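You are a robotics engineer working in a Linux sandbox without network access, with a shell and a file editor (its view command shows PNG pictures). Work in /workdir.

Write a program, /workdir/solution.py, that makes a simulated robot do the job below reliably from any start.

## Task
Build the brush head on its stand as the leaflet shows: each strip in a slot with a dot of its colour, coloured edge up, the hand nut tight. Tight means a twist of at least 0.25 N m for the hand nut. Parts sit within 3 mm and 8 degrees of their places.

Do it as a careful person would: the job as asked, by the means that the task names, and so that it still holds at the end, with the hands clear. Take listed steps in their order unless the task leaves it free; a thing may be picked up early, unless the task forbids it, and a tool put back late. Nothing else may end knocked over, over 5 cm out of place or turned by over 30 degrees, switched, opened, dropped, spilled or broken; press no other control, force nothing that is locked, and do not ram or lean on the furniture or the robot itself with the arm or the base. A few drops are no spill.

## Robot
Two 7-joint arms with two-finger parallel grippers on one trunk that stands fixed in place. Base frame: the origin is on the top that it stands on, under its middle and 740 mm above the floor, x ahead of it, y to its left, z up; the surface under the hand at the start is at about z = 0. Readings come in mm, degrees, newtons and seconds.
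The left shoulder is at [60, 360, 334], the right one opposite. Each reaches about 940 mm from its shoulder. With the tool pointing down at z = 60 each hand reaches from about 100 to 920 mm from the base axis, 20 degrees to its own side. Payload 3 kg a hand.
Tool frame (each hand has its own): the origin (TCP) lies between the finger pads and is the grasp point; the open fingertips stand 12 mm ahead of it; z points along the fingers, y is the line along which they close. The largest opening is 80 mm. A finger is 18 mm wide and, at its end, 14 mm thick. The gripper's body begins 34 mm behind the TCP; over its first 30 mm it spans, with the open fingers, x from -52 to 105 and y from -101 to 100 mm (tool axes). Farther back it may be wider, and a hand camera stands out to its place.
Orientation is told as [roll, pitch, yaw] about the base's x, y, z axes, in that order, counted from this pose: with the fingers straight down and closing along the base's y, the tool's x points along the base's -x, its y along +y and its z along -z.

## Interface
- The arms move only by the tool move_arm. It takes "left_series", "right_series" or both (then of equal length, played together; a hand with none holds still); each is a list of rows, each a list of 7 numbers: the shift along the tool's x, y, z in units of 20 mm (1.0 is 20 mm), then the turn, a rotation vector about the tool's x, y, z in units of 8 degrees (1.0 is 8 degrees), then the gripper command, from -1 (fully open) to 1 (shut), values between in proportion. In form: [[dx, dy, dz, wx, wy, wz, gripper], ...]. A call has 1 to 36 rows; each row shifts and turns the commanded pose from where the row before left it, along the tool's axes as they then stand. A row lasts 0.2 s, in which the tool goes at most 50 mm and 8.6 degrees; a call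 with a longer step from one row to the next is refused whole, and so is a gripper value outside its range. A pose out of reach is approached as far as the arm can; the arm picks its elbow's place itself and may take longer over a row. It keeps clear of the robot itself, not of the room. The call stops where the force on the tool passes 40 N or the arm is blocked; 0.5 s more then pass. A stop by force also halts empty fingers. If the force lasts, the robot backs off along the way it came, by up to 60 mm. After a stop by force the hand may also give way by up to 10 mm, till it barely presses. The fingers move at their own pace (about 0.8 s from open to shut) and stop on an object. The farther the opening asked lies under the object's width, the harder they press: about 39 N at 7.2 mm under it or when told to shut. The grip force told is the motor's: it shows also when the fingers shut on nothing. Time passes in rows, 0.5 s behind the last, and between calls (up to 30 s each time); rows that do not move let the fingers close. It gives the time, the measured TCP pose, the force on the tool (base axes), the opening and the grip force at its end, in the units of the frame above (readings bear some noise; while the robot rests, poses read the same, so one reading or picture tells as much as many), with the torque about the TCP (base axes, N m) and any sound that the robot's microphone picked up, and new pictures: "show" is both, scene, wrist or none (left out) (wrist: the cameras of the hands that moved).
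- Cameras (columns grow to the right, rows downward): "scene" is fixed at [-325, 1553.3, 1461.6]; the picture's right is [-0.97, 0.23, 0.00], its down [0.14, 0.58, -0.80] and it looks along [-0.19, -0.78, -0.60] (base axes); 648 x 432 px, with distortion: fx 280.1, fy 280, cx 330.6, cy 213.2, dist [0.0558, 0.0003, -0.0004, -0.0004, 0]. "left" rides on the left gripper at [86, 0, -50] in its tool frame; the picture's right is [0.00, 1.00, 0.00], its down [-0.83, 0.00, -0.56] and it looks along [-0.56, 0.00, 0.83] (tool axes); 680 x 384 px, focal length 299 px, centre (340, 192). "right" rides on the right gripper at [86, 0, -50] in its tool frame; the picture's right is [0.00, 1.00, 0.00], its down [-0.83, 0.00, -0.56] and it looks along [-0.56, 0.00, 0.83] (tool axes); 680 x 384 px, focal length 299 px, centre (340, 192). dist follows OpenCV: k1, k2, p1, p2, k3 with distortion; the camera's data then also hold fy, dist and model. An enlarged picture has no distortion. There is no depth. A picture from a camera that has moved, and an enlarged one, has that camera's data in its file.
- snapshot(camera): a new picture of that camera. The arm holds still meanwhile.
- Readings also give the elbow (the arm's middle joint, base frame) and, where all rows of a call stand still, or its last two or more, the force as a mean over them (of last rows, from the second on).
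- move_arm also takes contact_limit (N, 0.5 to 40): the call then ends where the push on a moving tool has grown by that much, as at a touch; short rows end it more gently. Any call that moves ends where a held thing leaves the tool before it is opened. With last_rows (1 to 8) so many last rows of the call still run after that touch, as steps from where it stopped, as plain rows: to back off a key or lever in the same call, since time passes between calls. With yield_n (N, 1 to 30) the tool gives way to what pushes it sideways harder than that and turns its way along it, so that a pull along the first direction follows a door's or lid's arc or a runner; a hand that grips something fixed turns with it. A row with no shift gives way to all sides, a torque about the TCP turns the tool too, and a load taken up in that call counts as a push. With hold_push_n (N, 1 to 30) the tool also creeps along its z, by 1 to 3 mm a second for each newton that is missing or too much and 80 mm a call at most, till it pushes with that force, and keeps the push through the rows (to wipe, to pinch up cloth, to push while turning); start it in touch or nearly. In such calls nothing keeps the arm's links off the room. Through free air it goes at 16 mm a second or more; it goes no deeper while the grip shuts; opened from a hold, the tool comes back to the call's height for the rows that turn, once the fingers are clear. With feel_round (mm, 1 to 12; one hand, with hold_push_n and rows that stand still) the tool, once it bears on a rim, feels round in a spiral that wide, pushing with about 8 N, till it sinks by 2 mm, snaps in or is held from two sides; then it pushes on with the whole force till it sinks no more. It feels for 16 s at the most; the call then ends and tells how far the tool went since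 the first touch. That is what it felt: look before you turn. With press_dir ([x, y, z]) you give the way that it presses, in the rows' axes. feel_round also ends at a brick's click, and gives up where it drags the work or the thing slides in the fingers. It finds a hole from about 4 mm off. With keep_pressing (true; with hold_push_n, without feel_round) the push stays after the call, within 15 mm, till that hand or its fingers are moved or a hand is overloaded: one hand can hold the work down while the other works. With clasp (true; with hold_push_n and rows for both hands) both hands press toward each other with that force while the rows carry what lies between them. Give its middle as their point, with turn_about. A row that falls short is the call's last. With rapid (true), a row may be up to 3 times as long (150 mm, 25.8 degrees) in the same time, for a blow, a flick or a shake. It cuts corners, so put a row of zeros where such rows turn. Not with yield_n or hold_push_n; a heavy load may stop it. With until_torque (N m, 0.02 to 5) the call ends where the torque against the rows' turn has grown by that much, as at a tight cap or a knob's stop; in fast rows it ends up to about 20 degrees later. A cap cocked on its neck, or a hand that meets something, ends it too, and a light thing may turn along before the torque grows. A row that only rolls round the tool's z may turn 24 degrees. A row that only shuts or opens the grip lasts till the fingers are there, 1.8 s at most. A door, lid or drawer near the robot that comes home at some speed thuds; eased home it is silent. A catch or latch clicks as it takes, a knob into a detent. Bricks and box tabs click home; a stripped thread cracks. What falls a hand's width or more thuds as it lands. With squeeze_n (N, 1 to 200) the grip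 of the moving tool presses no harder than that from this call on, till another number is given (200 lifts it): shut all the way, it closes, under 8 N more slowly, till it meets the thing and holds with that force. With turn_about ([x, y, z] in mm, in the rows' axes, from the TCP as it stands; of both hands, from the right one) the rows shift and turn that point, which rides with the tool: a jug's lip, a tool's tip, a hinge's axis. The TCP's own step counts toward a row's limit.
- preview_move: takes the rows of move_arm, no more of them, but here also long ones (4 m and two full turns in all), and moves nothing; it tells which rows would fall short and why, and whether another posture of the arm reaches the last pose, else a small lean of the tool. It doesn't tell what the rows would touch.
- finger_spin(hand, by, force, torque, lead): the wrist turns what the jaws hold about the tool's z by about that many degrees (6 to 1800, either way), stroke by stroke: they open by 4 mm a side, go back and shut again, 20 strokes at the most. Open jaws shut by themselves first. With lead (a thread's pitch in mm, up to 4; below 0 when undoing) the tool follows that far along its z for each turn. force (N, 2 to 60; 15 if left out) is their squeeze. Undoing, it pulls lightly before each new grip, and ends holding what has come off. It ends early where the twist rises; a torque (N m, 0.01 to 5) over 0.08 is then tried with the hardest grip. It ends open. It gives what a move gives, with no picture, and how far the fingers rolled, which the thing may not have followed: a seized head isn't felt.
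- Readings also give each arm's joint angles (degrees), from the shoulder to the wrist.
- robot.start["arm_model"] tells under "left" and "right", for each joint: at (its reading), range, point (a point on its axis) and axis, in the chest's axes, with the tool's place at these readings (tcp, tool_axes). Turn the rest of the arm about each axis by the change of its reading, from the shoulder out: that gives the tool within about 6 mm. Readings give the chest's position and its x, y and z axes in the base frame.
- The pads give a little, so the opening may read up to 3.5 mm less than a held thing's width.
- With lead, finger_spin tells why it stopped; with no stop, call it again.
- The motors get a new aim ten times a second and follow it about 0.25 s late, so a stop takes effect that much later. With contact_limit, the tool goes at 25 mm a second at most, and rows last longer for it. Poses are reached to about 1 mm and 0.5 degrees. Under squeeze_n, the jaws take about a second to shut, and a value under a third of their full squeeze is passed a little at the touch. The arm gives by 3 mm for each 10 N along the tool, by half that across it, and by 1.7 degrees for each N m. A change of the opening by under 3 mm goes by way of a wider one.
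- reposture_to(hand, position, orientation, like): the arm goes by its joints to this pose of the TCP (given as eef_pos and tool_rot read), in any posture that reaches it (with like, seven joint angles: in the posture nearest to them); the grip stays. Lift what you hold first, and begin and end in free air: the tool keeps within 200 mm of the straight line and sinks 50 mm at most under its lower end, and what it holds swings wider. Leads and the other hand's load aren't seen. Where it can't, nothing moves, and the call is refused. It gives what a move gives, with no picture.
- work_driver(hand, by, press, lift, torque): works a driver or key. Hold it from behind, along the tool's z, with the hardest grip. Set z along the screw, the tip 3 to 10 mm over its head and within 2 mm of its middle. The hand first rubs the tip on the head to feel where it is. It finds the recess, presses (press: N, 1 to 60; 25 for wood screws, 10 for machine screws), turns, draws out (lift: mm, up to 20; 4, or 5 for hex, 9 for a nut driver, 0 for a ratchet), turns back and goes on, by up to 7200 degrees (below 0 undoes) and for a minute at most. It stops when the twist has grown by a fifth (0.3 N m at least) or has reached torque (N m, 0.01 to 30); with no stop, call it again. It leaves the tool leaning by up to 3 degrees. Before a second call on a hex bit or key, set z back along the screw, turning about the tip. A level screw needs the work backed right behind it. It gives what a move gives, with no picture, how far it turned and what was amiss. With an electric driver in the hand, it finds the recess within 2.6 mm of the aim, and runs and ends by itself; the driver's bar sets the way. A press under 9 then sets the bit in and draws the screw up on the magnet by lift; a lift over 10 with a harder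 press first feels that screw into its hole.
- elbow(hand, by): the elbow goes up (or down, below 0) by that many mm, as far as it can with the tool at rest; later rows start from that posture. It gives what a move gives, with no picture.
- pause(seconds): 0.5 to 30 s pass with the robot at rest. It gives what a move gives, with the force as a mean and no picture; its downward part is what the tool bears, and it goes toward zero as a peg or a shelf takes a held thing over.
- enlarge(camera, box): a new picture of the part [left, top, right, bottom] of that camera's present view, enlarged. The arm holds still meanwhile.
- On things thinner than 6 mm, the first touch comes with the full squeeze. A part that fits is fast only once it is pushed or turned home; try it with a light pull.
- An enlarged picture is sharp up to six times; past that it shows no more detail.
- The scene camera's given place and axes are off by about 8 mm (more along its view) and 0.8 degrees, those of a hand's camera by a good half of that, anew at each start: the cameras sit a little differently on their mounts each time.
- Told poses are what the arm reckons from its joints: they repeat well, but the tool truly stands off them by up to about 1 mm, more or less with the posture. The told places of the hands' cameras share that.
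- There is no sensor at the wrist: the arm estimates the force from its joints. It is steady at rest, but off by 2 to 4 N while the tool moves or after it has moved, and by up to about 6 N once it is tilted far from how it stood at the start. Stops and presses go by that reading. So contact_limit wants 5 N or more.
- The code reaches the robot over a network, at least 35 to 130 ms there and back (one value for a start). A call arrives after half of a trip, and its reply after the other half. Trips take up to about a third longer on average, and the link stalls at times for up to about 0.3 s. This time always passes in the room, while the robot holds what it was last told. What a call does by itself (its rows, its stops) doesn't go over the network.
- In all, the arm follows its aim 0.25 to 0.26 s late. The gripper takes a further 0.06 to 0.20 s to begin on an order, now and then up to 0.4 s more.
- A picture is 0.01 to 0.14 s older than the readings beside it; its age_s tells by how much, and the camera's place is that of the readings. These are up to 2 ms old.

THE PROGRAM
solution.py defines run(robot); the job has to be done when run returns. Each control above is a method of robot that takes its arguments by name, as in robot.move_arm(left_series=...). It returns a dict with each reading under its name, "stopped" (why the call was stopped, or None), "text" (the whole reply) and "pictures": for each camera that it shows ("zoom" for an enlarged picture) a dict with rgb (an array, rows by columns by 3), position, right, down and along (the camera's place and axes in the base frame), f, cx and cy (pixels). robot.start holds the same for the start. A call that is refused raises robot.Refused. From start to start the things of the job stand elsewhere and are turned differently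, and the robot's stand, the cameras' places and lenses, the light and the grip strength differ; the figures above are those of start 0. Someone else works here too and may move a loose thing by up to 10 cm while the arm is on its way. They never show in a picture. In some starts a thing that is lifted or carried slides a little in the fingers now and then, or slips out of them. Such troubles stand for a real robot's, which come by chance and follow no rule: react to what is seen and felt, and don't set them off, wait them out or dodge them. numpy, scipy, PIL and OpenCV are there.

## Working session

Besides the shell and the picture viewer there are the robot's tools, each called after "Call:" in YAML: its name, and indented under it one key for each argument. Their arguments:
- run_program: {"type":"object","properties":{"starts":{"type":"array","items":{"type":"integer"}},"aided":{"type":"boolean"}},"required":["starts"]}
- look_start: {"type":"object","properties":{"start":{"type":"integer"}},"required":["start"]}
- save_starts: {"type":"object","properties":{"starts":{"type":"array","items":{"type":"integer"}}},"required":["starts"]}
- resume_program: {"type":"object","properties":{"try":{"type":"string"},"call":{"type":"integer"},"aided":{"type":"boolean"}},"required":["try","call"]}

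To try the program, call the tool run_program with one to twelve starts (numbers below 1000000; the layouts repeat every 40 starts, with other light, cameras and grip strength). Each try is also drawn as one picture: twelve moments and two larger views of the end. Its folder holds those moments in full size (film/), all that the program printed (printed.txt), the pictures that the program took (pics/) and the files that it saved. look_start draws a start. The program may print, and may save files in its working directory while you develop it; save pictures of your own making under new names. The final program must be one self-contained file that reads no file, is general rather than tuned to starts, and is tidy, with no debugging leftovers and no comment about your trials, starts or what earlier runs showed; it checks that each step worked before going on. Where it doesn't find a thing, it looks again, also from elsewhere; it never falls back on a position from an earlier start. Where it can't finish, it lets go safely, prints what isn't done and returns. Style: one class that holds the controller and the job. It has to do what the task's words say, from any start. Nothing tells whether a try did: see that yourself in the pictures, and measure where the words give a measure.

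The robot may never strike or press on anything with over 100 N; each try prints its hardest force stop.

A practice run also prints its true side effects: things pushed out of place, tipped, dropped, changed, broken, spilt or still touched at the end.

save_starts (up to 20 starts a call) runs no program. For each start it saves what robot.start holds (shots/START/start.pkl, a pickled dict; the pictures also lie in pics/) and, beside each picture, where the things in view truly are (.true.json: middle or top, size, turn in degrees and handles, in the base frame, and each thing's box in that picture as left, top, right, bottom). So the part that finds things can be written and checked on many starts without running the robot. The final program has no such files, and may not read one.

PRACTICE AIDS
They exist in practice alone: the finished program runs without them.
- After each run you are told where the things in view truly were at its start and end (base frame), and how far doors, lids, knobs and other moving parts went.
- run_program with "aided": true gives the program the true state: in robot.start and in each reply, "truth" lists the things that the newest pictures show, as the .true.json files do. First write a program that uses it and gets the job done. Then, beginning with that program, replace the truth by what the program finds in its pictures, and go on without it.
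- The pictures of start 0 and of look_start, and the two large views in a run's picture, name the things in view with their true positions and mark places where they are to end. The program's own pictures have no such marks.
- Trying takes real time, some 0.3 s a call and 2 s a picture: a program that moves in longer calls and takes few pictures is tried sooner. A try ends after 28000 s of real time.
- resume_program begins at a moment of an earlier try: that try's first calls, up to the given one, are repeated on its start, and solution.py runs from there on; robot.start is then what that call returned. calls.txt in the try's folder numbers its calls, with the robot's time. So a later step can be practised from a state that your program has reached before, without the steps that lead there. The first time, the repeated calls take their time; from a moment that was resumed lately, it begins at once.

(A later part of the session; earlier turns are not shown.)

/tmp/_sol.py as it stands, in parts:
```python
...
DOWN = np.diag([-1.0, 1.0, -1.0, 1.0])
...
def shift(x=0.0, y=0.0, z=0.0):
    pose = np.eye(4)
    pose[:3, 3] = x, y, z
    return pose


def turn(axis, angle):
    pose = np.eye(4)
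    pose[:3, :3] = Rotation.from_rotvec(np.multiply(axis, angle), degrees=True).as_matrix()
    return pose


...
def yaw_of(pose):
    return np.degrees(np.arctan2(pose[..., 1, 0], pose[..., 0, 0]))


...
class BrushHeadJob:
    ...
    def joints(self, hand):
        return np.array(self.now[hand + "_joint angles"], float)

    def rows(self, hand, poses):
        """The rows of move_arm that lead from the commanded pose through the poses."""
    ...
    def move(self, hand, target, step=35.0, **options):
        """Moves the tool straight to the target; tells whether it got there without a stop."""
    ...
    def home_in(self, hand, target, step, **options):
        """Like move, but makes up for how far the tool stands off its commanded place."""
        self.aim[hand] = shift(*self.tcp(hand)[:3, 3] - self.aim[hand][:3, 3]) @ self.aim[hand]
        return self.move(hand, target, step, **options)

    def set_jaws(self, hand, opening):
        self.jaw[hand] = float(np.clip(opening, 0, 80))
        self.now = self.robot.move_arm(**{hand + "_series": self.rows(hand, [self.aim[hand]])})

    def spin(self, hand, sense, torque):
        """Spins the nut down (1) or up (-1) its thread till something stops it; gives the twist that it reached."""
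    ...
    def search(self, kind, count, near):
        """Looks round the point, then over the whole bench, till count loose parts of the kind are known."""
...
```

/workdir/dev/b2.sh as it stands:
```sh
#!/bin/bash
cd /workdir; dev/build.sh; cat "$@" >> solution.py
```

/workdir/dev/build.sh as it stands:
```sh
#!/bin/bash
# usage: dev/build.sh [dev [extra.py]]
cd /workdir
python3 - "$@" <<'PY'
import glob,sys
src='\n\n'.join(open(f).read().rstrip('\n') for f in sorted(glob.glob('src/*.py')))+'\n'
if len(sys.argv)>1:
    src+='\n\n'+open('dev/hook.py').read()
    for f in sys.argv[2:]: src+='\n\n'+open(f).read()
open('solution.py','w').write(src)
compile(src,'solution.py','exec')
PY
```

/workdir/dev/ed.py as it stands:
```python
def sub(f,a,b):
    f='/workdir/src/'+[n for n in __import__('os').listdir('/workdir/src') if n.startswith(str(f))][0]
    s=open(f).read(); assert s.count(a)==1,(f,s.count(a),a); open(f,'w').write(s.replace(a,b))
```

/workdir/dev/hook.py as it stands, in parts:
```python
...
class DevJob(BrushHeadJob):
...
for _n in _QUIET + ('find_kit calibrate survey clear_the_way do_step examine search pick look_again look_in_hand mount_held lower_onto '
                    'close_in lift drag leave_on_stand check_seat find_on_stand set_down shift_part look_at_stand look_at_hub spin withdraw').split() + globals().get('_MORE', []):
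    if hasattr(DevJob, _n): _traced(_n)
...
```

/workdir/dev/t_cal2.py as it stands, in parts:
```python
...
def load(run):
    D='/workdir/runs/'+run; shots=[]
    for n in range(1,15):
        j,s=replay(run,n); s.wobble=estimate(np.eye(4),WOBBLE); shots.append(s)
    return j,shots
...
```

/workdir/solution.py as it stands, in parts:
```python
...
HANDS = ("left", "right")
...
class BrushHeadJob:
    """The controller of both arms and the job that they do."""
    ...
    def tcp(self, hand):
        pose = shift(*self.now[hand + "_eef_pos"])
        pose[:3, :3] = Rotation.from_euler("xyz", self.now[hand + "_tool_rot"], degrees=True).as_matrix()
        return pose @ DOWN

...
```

```bash
cd /workdir/dev; PYTHONPATH=. python3 - <<'EOF'
from ed import sub
sub(10, '''import re
from itertools''', '''from itertools''')
sub(10, '''# The twist that is asked of the wrist for the nut, and the least that counts as tight, in N m:
FIRM, TIGHT = 0.5, 0.33
''', '''# The twists in N m up to which the nut is spun and then turned; they leave room for the error of the wrist's reading.
FIRM, HARD = 0.5, 0.6
''')
sub(10, '''        self.last_seen = None
        self.outlines = {}
''', '''        self.last_seen = None
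        self.nut_twist = 0.0
        self.outlines = {}
''')
sub(20, '''till something stops it; gives the twist that it reached."""''', '''till something stops it."""''')
sub(20, '''                break
        reason = self.now["stopped"] or ""
        told = re.search(r"at about (\\d+\\.\\d+) N m", reason)
        return torque if "rose to the torque" in reason else float(told[1]) if told else 0.0
''', '''                break

    def twist(self, hand):
        """The twist about the upright that the resting hand bears, as a mean of some readings."""
        return np.mean([self.robot.pause(seconds=0.5)[hand + "_ft_torque"][2] for _ in range(4)])
''')
sub(70, '''    def leave_on_stand(self, part, way, seat):
''', '''    def turn_nut(self, hand, seat):
        """Takes the nut with the hardest grip and gives it up to a quarter turn; tells whether the pads slid round it."""
        back = max(self.arm[hand].low[6] + 105 - self.joints(hand)[6], 0)
        self.set_jaws(hand, 54)
        grip = shift(*seat[:3, 3] + 5 * Z) @ turn(Z, yaw_of(self.aim[hand] @ DOWN) + back) @ DOWN
        if not (self.move(hand, grip, 4) and self.home_in(hand, grip, 1)):
            return False
        self.set_jaws(hand, 0)
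        openings = [self.now[hand + "_opening"]]
        while len(openings) <= 30 and self.nut_twist < HARD and self.move(hand, self.aim[hand] @ turn(Z, 3)):
            openings.append(self.now[hand + "_opening"])
            self.nut_twist = max(self.nut_twist, self.twist(hand))
        return (openings - np.minimum.accumulate(openings)).max() > 1

    def tighten(self, hand, seat):
        """Spins the nut down and turns it home; tells whether it stands fast against a hard twist or the hardest grip."""
        self.nut_twist, slid = 0.0, False
        self.spin(hand, 1, FIRM)
        if self.jaw[hand] < 45:
            return False
        for _ in range(3):
            slid |= self.turn_nut(hand, seat)
            if self.nut_twist >= HARD:
                return True
        return slid

    def leave_on_stand(self, part, way, seat):
''')
sub(70, '''self.spin(hand, 1, FIRM) > TIGHT)''', '''self.tighten(hand, seat))''')
sub(70, '''print("The brush head is built and its nut is tight.")''', '''print(f"The brush head is built; its nut stands fast at a twist of {self.nut_twist:.2f} N m.")''')
EOF
cd /workdir; grep -n "TIGHT\|re\.\(search\|match\)" src/*.py dev/x_nut*.py dev/hook.py; OMP_NUM_THREADS=1 python3 - <<'EOF'
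import pickle, numpy as np
s = pickle.load(open('shots/0/start.pkl','rb'))
for h in ('left','right'):
    m = s['arm_model'][h]
    print(h, m['range'][6], np.round(m['axis'][6],2), np.round(m['tool_axes'],2).tolist())
EOF
cat dev/x_nut2.py
```

```text
dev/x_nut2.py:20:        m = re.search(r"at about (\d+\.\d+)", r)
left [-209.0, 119.0] [0. 0. 1.] [[-1.0, -0.0, 0.0], [-0.0, 1.0, -0.0], [-0.0, -0.0, -1.0]]
right [-209.0, 119.0] [ 0. -0. -1.] [[-1.0, -0.0, 0.0], [-0.0, 1.0, -0.0], [0.0, -0.0, -1.0]]
STEPS = ("ring", "flange", "hub", "flange", "ring", "washer", "nut")
_leave = DevJob.leave_on_stand
def _spin(s, hand, sense, torque):
    def truth():
        s.robot.snapshot(camera=hand); y = {t['name']: t for t in s.last_truth}
        g = lambda n, k: y[n][k] if n in y else np.nan
        return np.array([g('hand nut', 'yaw'), g('dressing stand', 'yaw'), y['hand nut']['centre'][2]], float)
    def one(torque, by=1200, force=15):
        s.now = s.robot.finger_spin(hand=hand, by=by * sense, force=force, torque=torque, lead=THREAD_PITCH * sense)
        s.aim[hand], s.jaw[hand] = s.tcp(hand), s.now[hand + "_opening"]
        s.say('SPIN', torque, {k: v for k, v in s.now.items() if k not in ('pictures', 'truth') and 'left' not in k and 'right' not in k})
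        return s.now['stopped']
    for _ in range(6):
        if one(torque): break
    if sense < 0: return 0
    last = truth(); out = ['z%.0f' % last[2]]
    s.robot.pause(seconds=30); t = truth(); out.append('wait %+.0f' % wrap(t[0] - last[0])); last = t
    for tq in (0.5, 0.5, 0.7, 0.7, 0.9, 0.9, 1.2, 1.6, 2.5):
        r = one(tq, 200) or ''; t = truth()
        m = re.search(r"at about (\d+\.\d+)", r)
        out.append('%.1f:%s n%+.0f s%+.0f z%.0f%s' % (tq, 'ok' if 'rose to' in r else m[1] if m else r[:20], wrap(t[0] - last[0]), wrap(t[1] - last[1]), t[2], ' CRACK' * ('crack' in s.now['text'])))
        last = t
    s.robot.pause(seconds=30); t = truth(); out.append('wait %+.0f' % wrap(t[0] - last[0]))
    print(' | '.join(out))
    return 1.0
DevJob.spin = _spin
```

```bash
cd /workdir/dev; PYTHONPATH=. python3 - <<'EOF'
from ed import sub
sub(70, '''        back = max(self.arm[hand].low[6] + 105 - self.joints(hand)[6], 0)
''', '''        arm = self.arm[hand]
        limit = arm.high[6] if arm.axes[6] @ arm.tool[:3, 2] > 0 else arm.low[6]
        back = max(105 - abs(limit - self.joints(hand)[6]), 0)
''')
EOF
cd /workdir; cat > dev/x_probe5.py <<'EOF'
def run(robot):
    s = BrushHeadJob.__new__(BrushHeadJob); s.robot = robot; s.now = robot.start; s.parked = set()
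    hand = min(HANDS, key=lambda h: s.now[h + '_eef_pos'][2])
    s.aim = {h: s.tcp(h) for h in HANDS}; s.jaw = {h: s.now[h + '_opening'] for h in HANDS}
    s.arm = {h: Record(low=np.full(7, -209.), high=np.full(7, 119.), axes=np.tile(Z * (1 if h == 'left' else -1), (7, 1)), tool=DOWN) for h in HANDS}
    def truth(): return {t['name']: t for t in robot.snapshot(camera=hand)['truth']}
    def yaws():
        y = truth(); return [int(y[n]['yaw']) if n in y else None for n in ('hand nut', 'thick washer', 'spacer ring', 'slotted hub', 'dressing stand')], y['hand nut']['centre']
    print(hand, yaws(), s.joints(hand), s.tcp(hand)[:3, 3])
    seat = shift(*truth()['hand nut']['centre'])
    tw = s.twist
    def twist(h):
        r = tw(h); print('%.2f:%.1f' % (r, s.now[h + '_opening']), end=' '); return r
    s.twist = twist
    s.spin = lambda *a: None
    tn = s.turn_nut
    def turn_nut(h, seat):
        r = tn(h, seat); print('\n slid', r, yaws(), s.joints(hand)[6], s.now[hand + '_force']); return r
    s.turn_nut = turn_nut
    print(s.tighten(hand, seat), s.nut_twist)
EOF
dev/b2.sh dev/x_probe5.py; python3 -c "import ast;ast.parse(open('solution.py').read())"
```

```text
(no output)
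```

Call:
resume_program:
  try: "026_start139"
  call: 411
  aided: true

```text
start 139: the program ran to its end; ended at 1221 s after 467 calls; force stops 0; side effects: brush nut is still touched; picture: runs/030_start139/film.png
truly, at the start (base frame, mm): slotted hub middle [393.0, 293.0, 37.0], turned 77.0 degrees; spacer ring middle [307.0, 295.0, 20.0], turned 80.0 degrees; end flange middle [518.0, 356.0, 4.0], turned 87.0 degrees; spacer ring middle [187.0, 92.0, 8.0], turned -89.0 degrees; end flange middle [332.0, -235.0, 16.0], turned -52.0 degrees; red brush strip middle [318.0, 205.0, 37.0], turned -90.0 degrees; blue brush strip middle [318.0, -115.0, 37.0], turned -90.0 degrees; red brush strip middle [362.0, 205.0, 37.0], turned -90.0 degrees; blue brush strip middle [362.0, -115.0, 37.0], turned -90.0 degrees; red brush strip middle [406.0, 205.0, 37.0], turned -90.0 degrees; blue brush strip middle [406.0, -115.0, 37.0], turned -90.0 degrees; red brush strip middle [450.0, 205.0, 37.0], turned -90.0 degrees; blue brush strip middle [450.0, -115.0, 37.0], turned -90.0 degrees; thick washer middle [250.0, 90.0, 22.0], turned -90.0 degrees; hand nut middle [195.0, -219.0, 10.0], turned -59.0 degrees; leaflet middle [608.0, 43.0, 133.0], turned -92.0 degrees
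truly, at the end (base frame, mm): slotted hub middle [365.0, 46.0, 91.0], turned -93.0 degrees; spacer ring middle [364.0, 45.0, 132.0], turned -56.0 degrees; end flange middle [365.0, 45.0, 62.0], turned 179.0 degrees; end flange middle [365.0, 45.0, 120.0], turned -43.0 degrees; red brush strip middle [318.0, 205.0, 37.0], turned -90.0 degrees; blue brush strip middle [318.0, -115.0, 37.0], turned -90.0 degrees; red brush strip middle [362.0, 205.0, 37.0], turned -90.0 degrees; blue brush strip middle [362.0, -115.0, 37.0], turned -90.0 degrees; red brush strip middle [406.0, 205.0, 37.0], turned -90.0 degrees; blue brush strip middle [406.0, -115.0, 37.0], turned -90.0 degrees; red brush strip middle [450.0, 205.0, 37.0], turned -90.0 degrees; blue brush strip middle [450.0, -115.0, 37.0], turned -90.0 degrees; thick washer middle [365.0, 46.0, 142.0], turned -81.0 degrees; hand nut middle [365.0, 46.0, 152.0], turned 87.0 degrees; dressing stand middle [365.0, 46.0, 85.0], turned -92.0 degrees; brush head kit board middle [340.0, 45.0, 12.0], turned -90.0 degrees
left ([102, -78, -53, -90, -90], [365.0, 45.0, 152.0]) [  24.9   -0.7   21.   149.1    0.5   31.4 -105.5] [365.3  45.3 159.9]
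0.30:37.7 0.34:37.7 0.17:38.1 0.11:38.8 0.16:38.8 0.18:39.4 0.29:39.4 0.20:39.4 0.14:39.4 0.13:39.4 0.14:39.1 0.01:38.8 -0.07:38.4 0.01:37.7 0.25:37.7 0.26:38.4 0.21:38.8 0.30:39.1 0.26:39.4 0.25:39.4 0.12:39.4 0.14:39.4 0.08:39.4 0.11:39.1 -0.03:38.8 0.05:38.1 0.34:37.7 0.42:38.1 0.35:38.4 0.30:38.8 
 slid True ([93, -79, -54, -91, -91], [365.0, 45.0, 152.0]) -193.2 [-0.1, -3.6, 3.2]
-0.05:38.8 -0.04:38.1 0.24:37.7 0.37:38.1 0.36:38.4 0.30:38.8 0.23:39.1 0.26:39.4 0.26:39.4 -0.02:39.4 0.05:39.4 -0.04:39.1 -0.08:38.8 -0.08:38.4 -0.04:37.7 0.35:37.7 0.31:38.4 0.26:38.8 0.23:39.1 0.24:39.4 0.09:39.4 0.12:39.4 0.04:39.4 -0.12:39.1 -0.17:38.8 -0.27:38.4 -0.30:38.1 0.13:37.7 0.01:38.1 0.04:38.8 
 slid True ([90, -80, -55, -92, -92], [365.0, 45.0, 152.0]) -194.1 [0.8, -2.8, 2.8]
-0.17:39.1 -0.20:38.8 -0.12:38.1 0.14:37.7 0.29:38.1 0.19:38.4 0.04:38.8 0.11:39.1 0.12:39.4 0.16:39.4 0.12:39.4 0.03:39.4 -0.07:39.1 -0.04:38.8 -0.04:38.4 -0.03:37.7 0.24:37.7 0.26:38.4 0.20:38.8 0.17:39.1 0.07:39.4 0.09:39.4 0.03:39.4 -0.05:39.4 -0.15:39.4 -0.09:39.1 -0.06:38.8 -0.17:38.1 0.30:37.7 0.41:38.1 
 slid True ([87, -81, -56, -93, -92], [365.0, 46.0, 152.0]) -193.9 [-0.4, -0.7, 2.7]
True 0.41750000000000004
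```

```bash
cd /workdir; cat > /tmp/p2.py <<'EOF'
def probe(s, hand, regrip, steps, yaws, tq, **_):
    print(yaws(), s.joints(hand), s.tcp(hand)[:3, 3])
    def fast(per, n):
        s.set_jaws(hand, 52); s.move(hand, s.aim[hand] @ turn(Z, -per * n)); s.set_jaws(hand, 0)
        poses = [s.aim[hand] @ turn(Z, per * (k + 1)) for k in range(n)]
        s.now = s.robot.move_arm(**{hand + '_series': s.rows(hand, poses)}); s.aim[hand] = poses[-1]
        print(per, n, s.now['stopped'], yaws(), s.now[hand + '_opening'], s.now[hand + '_gripper_force'], s.tcp(hand)[:3, 3], s.now[hand + '_force'])
    pose = s.aim[hand].copy(); pose[2, 3] = 157; s.move(hand, pose, 3)
    for per, n in ((8, 12), (8, 12), (8, 12), (23.5, 4), (23.5, 4), (23.5, 4), (1, 36), (1, 36), (3, 30), (3, 30)):
        fast(per, n)
EOF
dev/b2.sh dev/x_probe4.py /tmp/p2.py; python3 - <<'EOF'
import glob,pickle,re
import numpy as np
from types import SimpleNamespace
out={}
for d in sorted(glob.glob('/workdir/runs/02[0-6]_*')):
    fs=sorted(glob.glob(d+'/s*.pkl'))
    g=[]
    for f in fs[20:60:3]:
        try: n=pickle.load(open(f,'rb'))['state']['now']
        except Exception as e: continue
        g+= [n['left_gripper_force'],n['right_gripper_force']]
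    if g: out[d.split('start')[1]]=round(max(g))
print(sorted(out.values()))
EOF
```

```text
[0, 21, 21, 22, 22, 22, 23, 24, 25, 26, 26, 26, 26, 26, 26, 26, 28, 28, 28, 29, 31, 31, 33, 33, 34, 34, 34, 34, 35, 35, 35, 36, 36, 37, 37, 37, 39, 40, 40, 40, 41, 41, 41, 42, 42, 43, 43, 43, 44, 45, 45, 45, 45, 46]
```

Call:
resume_program:
  try: "026_start139"
  call: 411
  aided: true

```text
start 139: the program ran to its end; ended at 852 s after 52 calls; force stops 0; side effects: brush nut is still touched; picture: runs/031_start139/film.png
truly, at the start (base frame, mm): slotted hub middle [393.0, 293.0, 37.0], turned 77.0 degrees; spacer ring middle [307.0, 295.0, 20.0], turned 80.0 degrees; end flange middle [518.0, 356.0, 4.0], turned 87.0 degrees; spacer ring middle [187.0, 92.0, 8.0], turned -89.0 degrees; end flange middle [332.0, -235.0, 16.0], turned -52.0 degrees; red brush strip middle [318.0, 205.0, 37.0], turned -90.0 degrees; blue brush strip middle [318.0, -115.0, 37.0], turned -90.0 degrees; red brush strip middle [362.0, 205.0, 37.0], turned -90.0 degrees; blue brush strip middle [362.0, -115.0, 37.0], turned -90.0 degrees; red brush strip middle [406.0, 205.0, 37.0], turned -90.0 degrees; blue brush strip middle [406.0, -115.0, 37.0], turned -90.0 degrees; red brush strip middle [450.0, 205.0, 37.0], turned -90.0 degrees; blue brush strip middle [450.0, -115.0, 37.0], turned -90.0 degrees; thick washer middle [250.0, 90.0, 22.0], turned -90.0 degrees; hand nut middle [195.0, -219.0, 10.0], turned -59.0 degrees; leaflet middle [608.0, 43.0, 133.0], turned -92.0 degrees
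truly, at the end (base frame, mm): slotted hub middle [365.0, 46.0, 91.0], turned -93.0 degrees; spacer ring middle [365.0, 45.0, 132.0], turned -56.0 degrees; end flange middle [365.0, 45.0, 62.0], turned 179.0 degrees; end flange middle [365.0, 45.0, 120.0], turned -43.0 degrees; red brush strip middle [318.0, 205.0, 37.0], turned -90.0 degrees; blue brush strip middle [318.0, -115.0, 37.0], turned -90.0 degrees; red brush strip middle [362.0, 205.0, 37.0], turned -90.0 degrees; blue brush strip middle [362.0, -115.0, 37.0], turned -90.0 degrees; red brush strip middle [406.0, 205.0, 37.0], turned -90.0 degrees; blue brush strip middle [406.0, -115.0, 37.0], turned -90.0 degrees; blue brush strip middle [450.0, -115.0, 37.0], turned -90.0 degrees; thick washer middle [365.0, 46.0, 142.0], turned -80.0 degrees; hand nut middle [365.0, 46.0, 152.0], turned 81.0 degrees; dressing stand middle [365.0, 46.0, 85.0], turned -93.0 degrees; brush head kit board middle [340.0, 45.0, 12.0], turned -90.0 degrees; leaflet middle [608.0, 43.0, 133.0], turned -92.0 degrees
[102, -78, -53, -90, -90] [  24.9   -0.7   21.   149.1    0.5   31.4 -105.5] [365.3  45.3 159.9]
8 12 None [98, -78, -53, -90, -90] 38.1 21.2 [366.1  45.7 156.9] [0.9, -1.5, 2.3]
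8 12 None [97, -78, -54, -90, -91] 38.4 19.7 [365.7  45.7 157. ] [-0.1, -2.5, 0.9]
8 12 None [97, -78, -54, -91, -91] 38.4 21.0 [365.8  45.7 157. ] [-0.6, -5.2, 1.2]
23.5 4 None [92, -79, -54, -91, -91] 39.1 20.3 [365.7  45.9 156.7] [-2.0, 1.2, 0.6]
23.5 4 None [86, -79, -55, -92, -92] 39.4 21.1 [365.4  46.  156.9] [-1.3, -2.2, 1.1]
23.5 4 None [83, -80, -55, -92, -92] 39.4 20.5 [365.7  46.3 157.4] [-3.0, 1.7, 2.5]
1 36 None [82, -80, -56, -92, -92] 39.4 21.0 [365.5  46.2 156.8] [-0.7, -2.0, 2.5]
1 36 None [82, -80, -56, -92, -93] 39.4 21.1 [366.   46.1 156.7] [0.3, -1.8, 1.1]
3 30 None [82, -80, -56, -92, -93] 39.4 21.5 [365.4  45.8 156.7] [-0.8, -2.3, 2.0]
3 30 None [81, -80, -56, -93, -93] 39.4 20.9 [365.9  46.  156.7] [-1.3, -1.1, 3.6]
```

```bash
cd /workdir/dev; PYTHONPATH=. python3 - <<'EOF'
from ed import sub
import re
p='/workdir/src/70_job.py'; t=open(p).read()
a=t.index('    def turn_nut('); b=t.index('    def leave_on_stand(')
t=t[:a]+'''    def grip_nut(self, hand, seat):
        """Takes the seated nut with the hardest grip, the wrist turned back far enough for a quarter turn."""
        arm = self.arm[hand]
        limit = arm.high[6] if arm.axes[6] @ arm.tool[:3, 2] > 0 else arm.low[6]
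        back = max(105 - abs(limit - self.joints(hand)[6]), 0)
        grip = shift(*seat[:3, 3] + 5 * Z) @ turn(Z, yaw_of(self.aim[hand] @ DOWN) + back) @ DOWN
        self.set_jaws(hand, 54)
        if self.move(hand, grip, 4):
            self.home_in(hand, grip, 1)
        self.set_jaws(hand, 0)

    def nut_stands_fast(self, hand):
        """Turns the gripped nut on in small steps; tells whether the twist grew hard or the pads slid round its corners."""
        openings, self.nut_twist = [self.now[hand + "_opening"]], 0.0
        while len(openings) <= 30 and self.nut_twist < HARD and self.move(hand, self.aim[hand] @ turn(Z, 3)):
            openings.append(self.now[hand + "_opening"])
            self.nut_twist = max(self.nut_twist, self.twist(hand))
        return self.nut_twist >= HARD or (openings - np.minimum.accumulate(openings)).max() > 1

    def tighten(self, hand, seat):
        """Spins the nut down and turns it home; tells whether it is tight."""
        self.spin(hand, 1, FIRM)
        if self.jaw[hand] < 45:
            return False
        self.grip_nut(hand, seat)
        # A weak grip passes on more twist in brisk turns than in slow ones.
        for _ in range(4 if self.now[hand + "_gripper_force"] < WEAK_GRIP else 0):
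            self.roll(hand, 92)
            self.grip_nut(hand, seat)
        return self.nut_stands_fast(hand)

'''+t[b:]
open(p,'w').write(t)
sub(10,'''FIRM, HARD = 0.5, 0.6
''','''FIRM, HARD = 0.5, 0.58
WEAK_GRIP = 28.0
''')
sub(20,'''    def twist(self, hand):''','''    def roll(self, hand, angle):
        """Rolls the tool briskly round its own z."""
        poses = [self.aim[hand] @ turn(Z, angle * k / 4) for k in range(1, 5)]
        self.now = self.robot.move_arm(**{hand + "_series": self.rows(hand, poses)})
        self.aim[hand] = self.tcp(hand) if self.now["stopped"] else poses[-1]

    def twist(self, hand):''')
EOF
cd /workdir; cat > dev/x_nut3.py <<'EOF'
def _yaws(s, hand):
    s.robot.snapshot(camera=hand); y = {t['name']: t for t in s.last_truth}
    return [int(y[n]['yaw']) if n in y else None for n in ('hand nut', 'dressing stand')]
_grip, _fast, _tw = DevJob.grip_nut, DevJob.nut_stands_fast, DevJob.twist
def grip_nut(s, hand, seat):
    _grip(s, hand, seat); print('grip', hand, _yaws(s, hand), s.now[hand + '_gripper_force'], s.joints(hand)[6], end=' ')
def twist(s, hand):
    r = _tw(s, hand); print('%.2f' % r, end=' '); return r
def fast(s, hand):
    r = _fast(s, hand); print('fast', r, _yaws(s, hand), s.joints(hand)[6]); return r
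DevJob.grip_nut, DevJob.nut_stands_fast, DevJob.twist = grip_nut, fast, twist
EOF
sed -i "s/look_at_hub spin withdraw/look_at_hub spin tighten nut_stands_fast withdraw/" dev/hook.py
dev/build.sh dev dev/x_nut3.py; tail -20 solution.py
```

```text
def run(robot):
    job = DevJob(robot)
    _pk.dump({k: v for k, v in robot.start.items()}, open('start.pkl', 'wb'))
    try: job.run()
    except Exception: job.say(_tb.format_exc()); print(_tb.format_exc()[-600:])
    _pk.dump(job.fits, open('fits.pkl', 'wb'))
    print('t=%.0f calls=%d shots=%d cpu=%.0f' % (job.now['t'], job.ncall, job.nshot, _time.process_time()))


def _yaws(s, hand):
    s.robot.snapshot(camera=hand); y = {t['name']: t for t in s.last_truth}
    return [int(y[n]['yaw']) if n in y else None for n in ('hand nut', 'dressing stand')]
_grip, _fast, _tw = DevJob.grip_nut, DevJob.nut_stands_fast, DevJob.twist
def grip_nut(s, hand, seat):
    _grip(s, hand, seat); print('grip', hand, _yaws(s, hand), s.now[hand + '_gripper_force'], s.joints(hand)[6], end=' ')
def twist(s, hand):
    r = _tw(s, hand); print('%.2f' % r, end=' '); return r
def fast(s, hand):
    r = _fast(s, hand); print('fast', r, _yaws(s, hand), s.joints(hand)[6]); return r
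DevJob.grip_nut, DevJob.nut_stands_fast, DevJob.twist = grip_nut, fast, twist
```

```bash
cd /workdir; dev/build.sh dev
```

```text
(no output)
```

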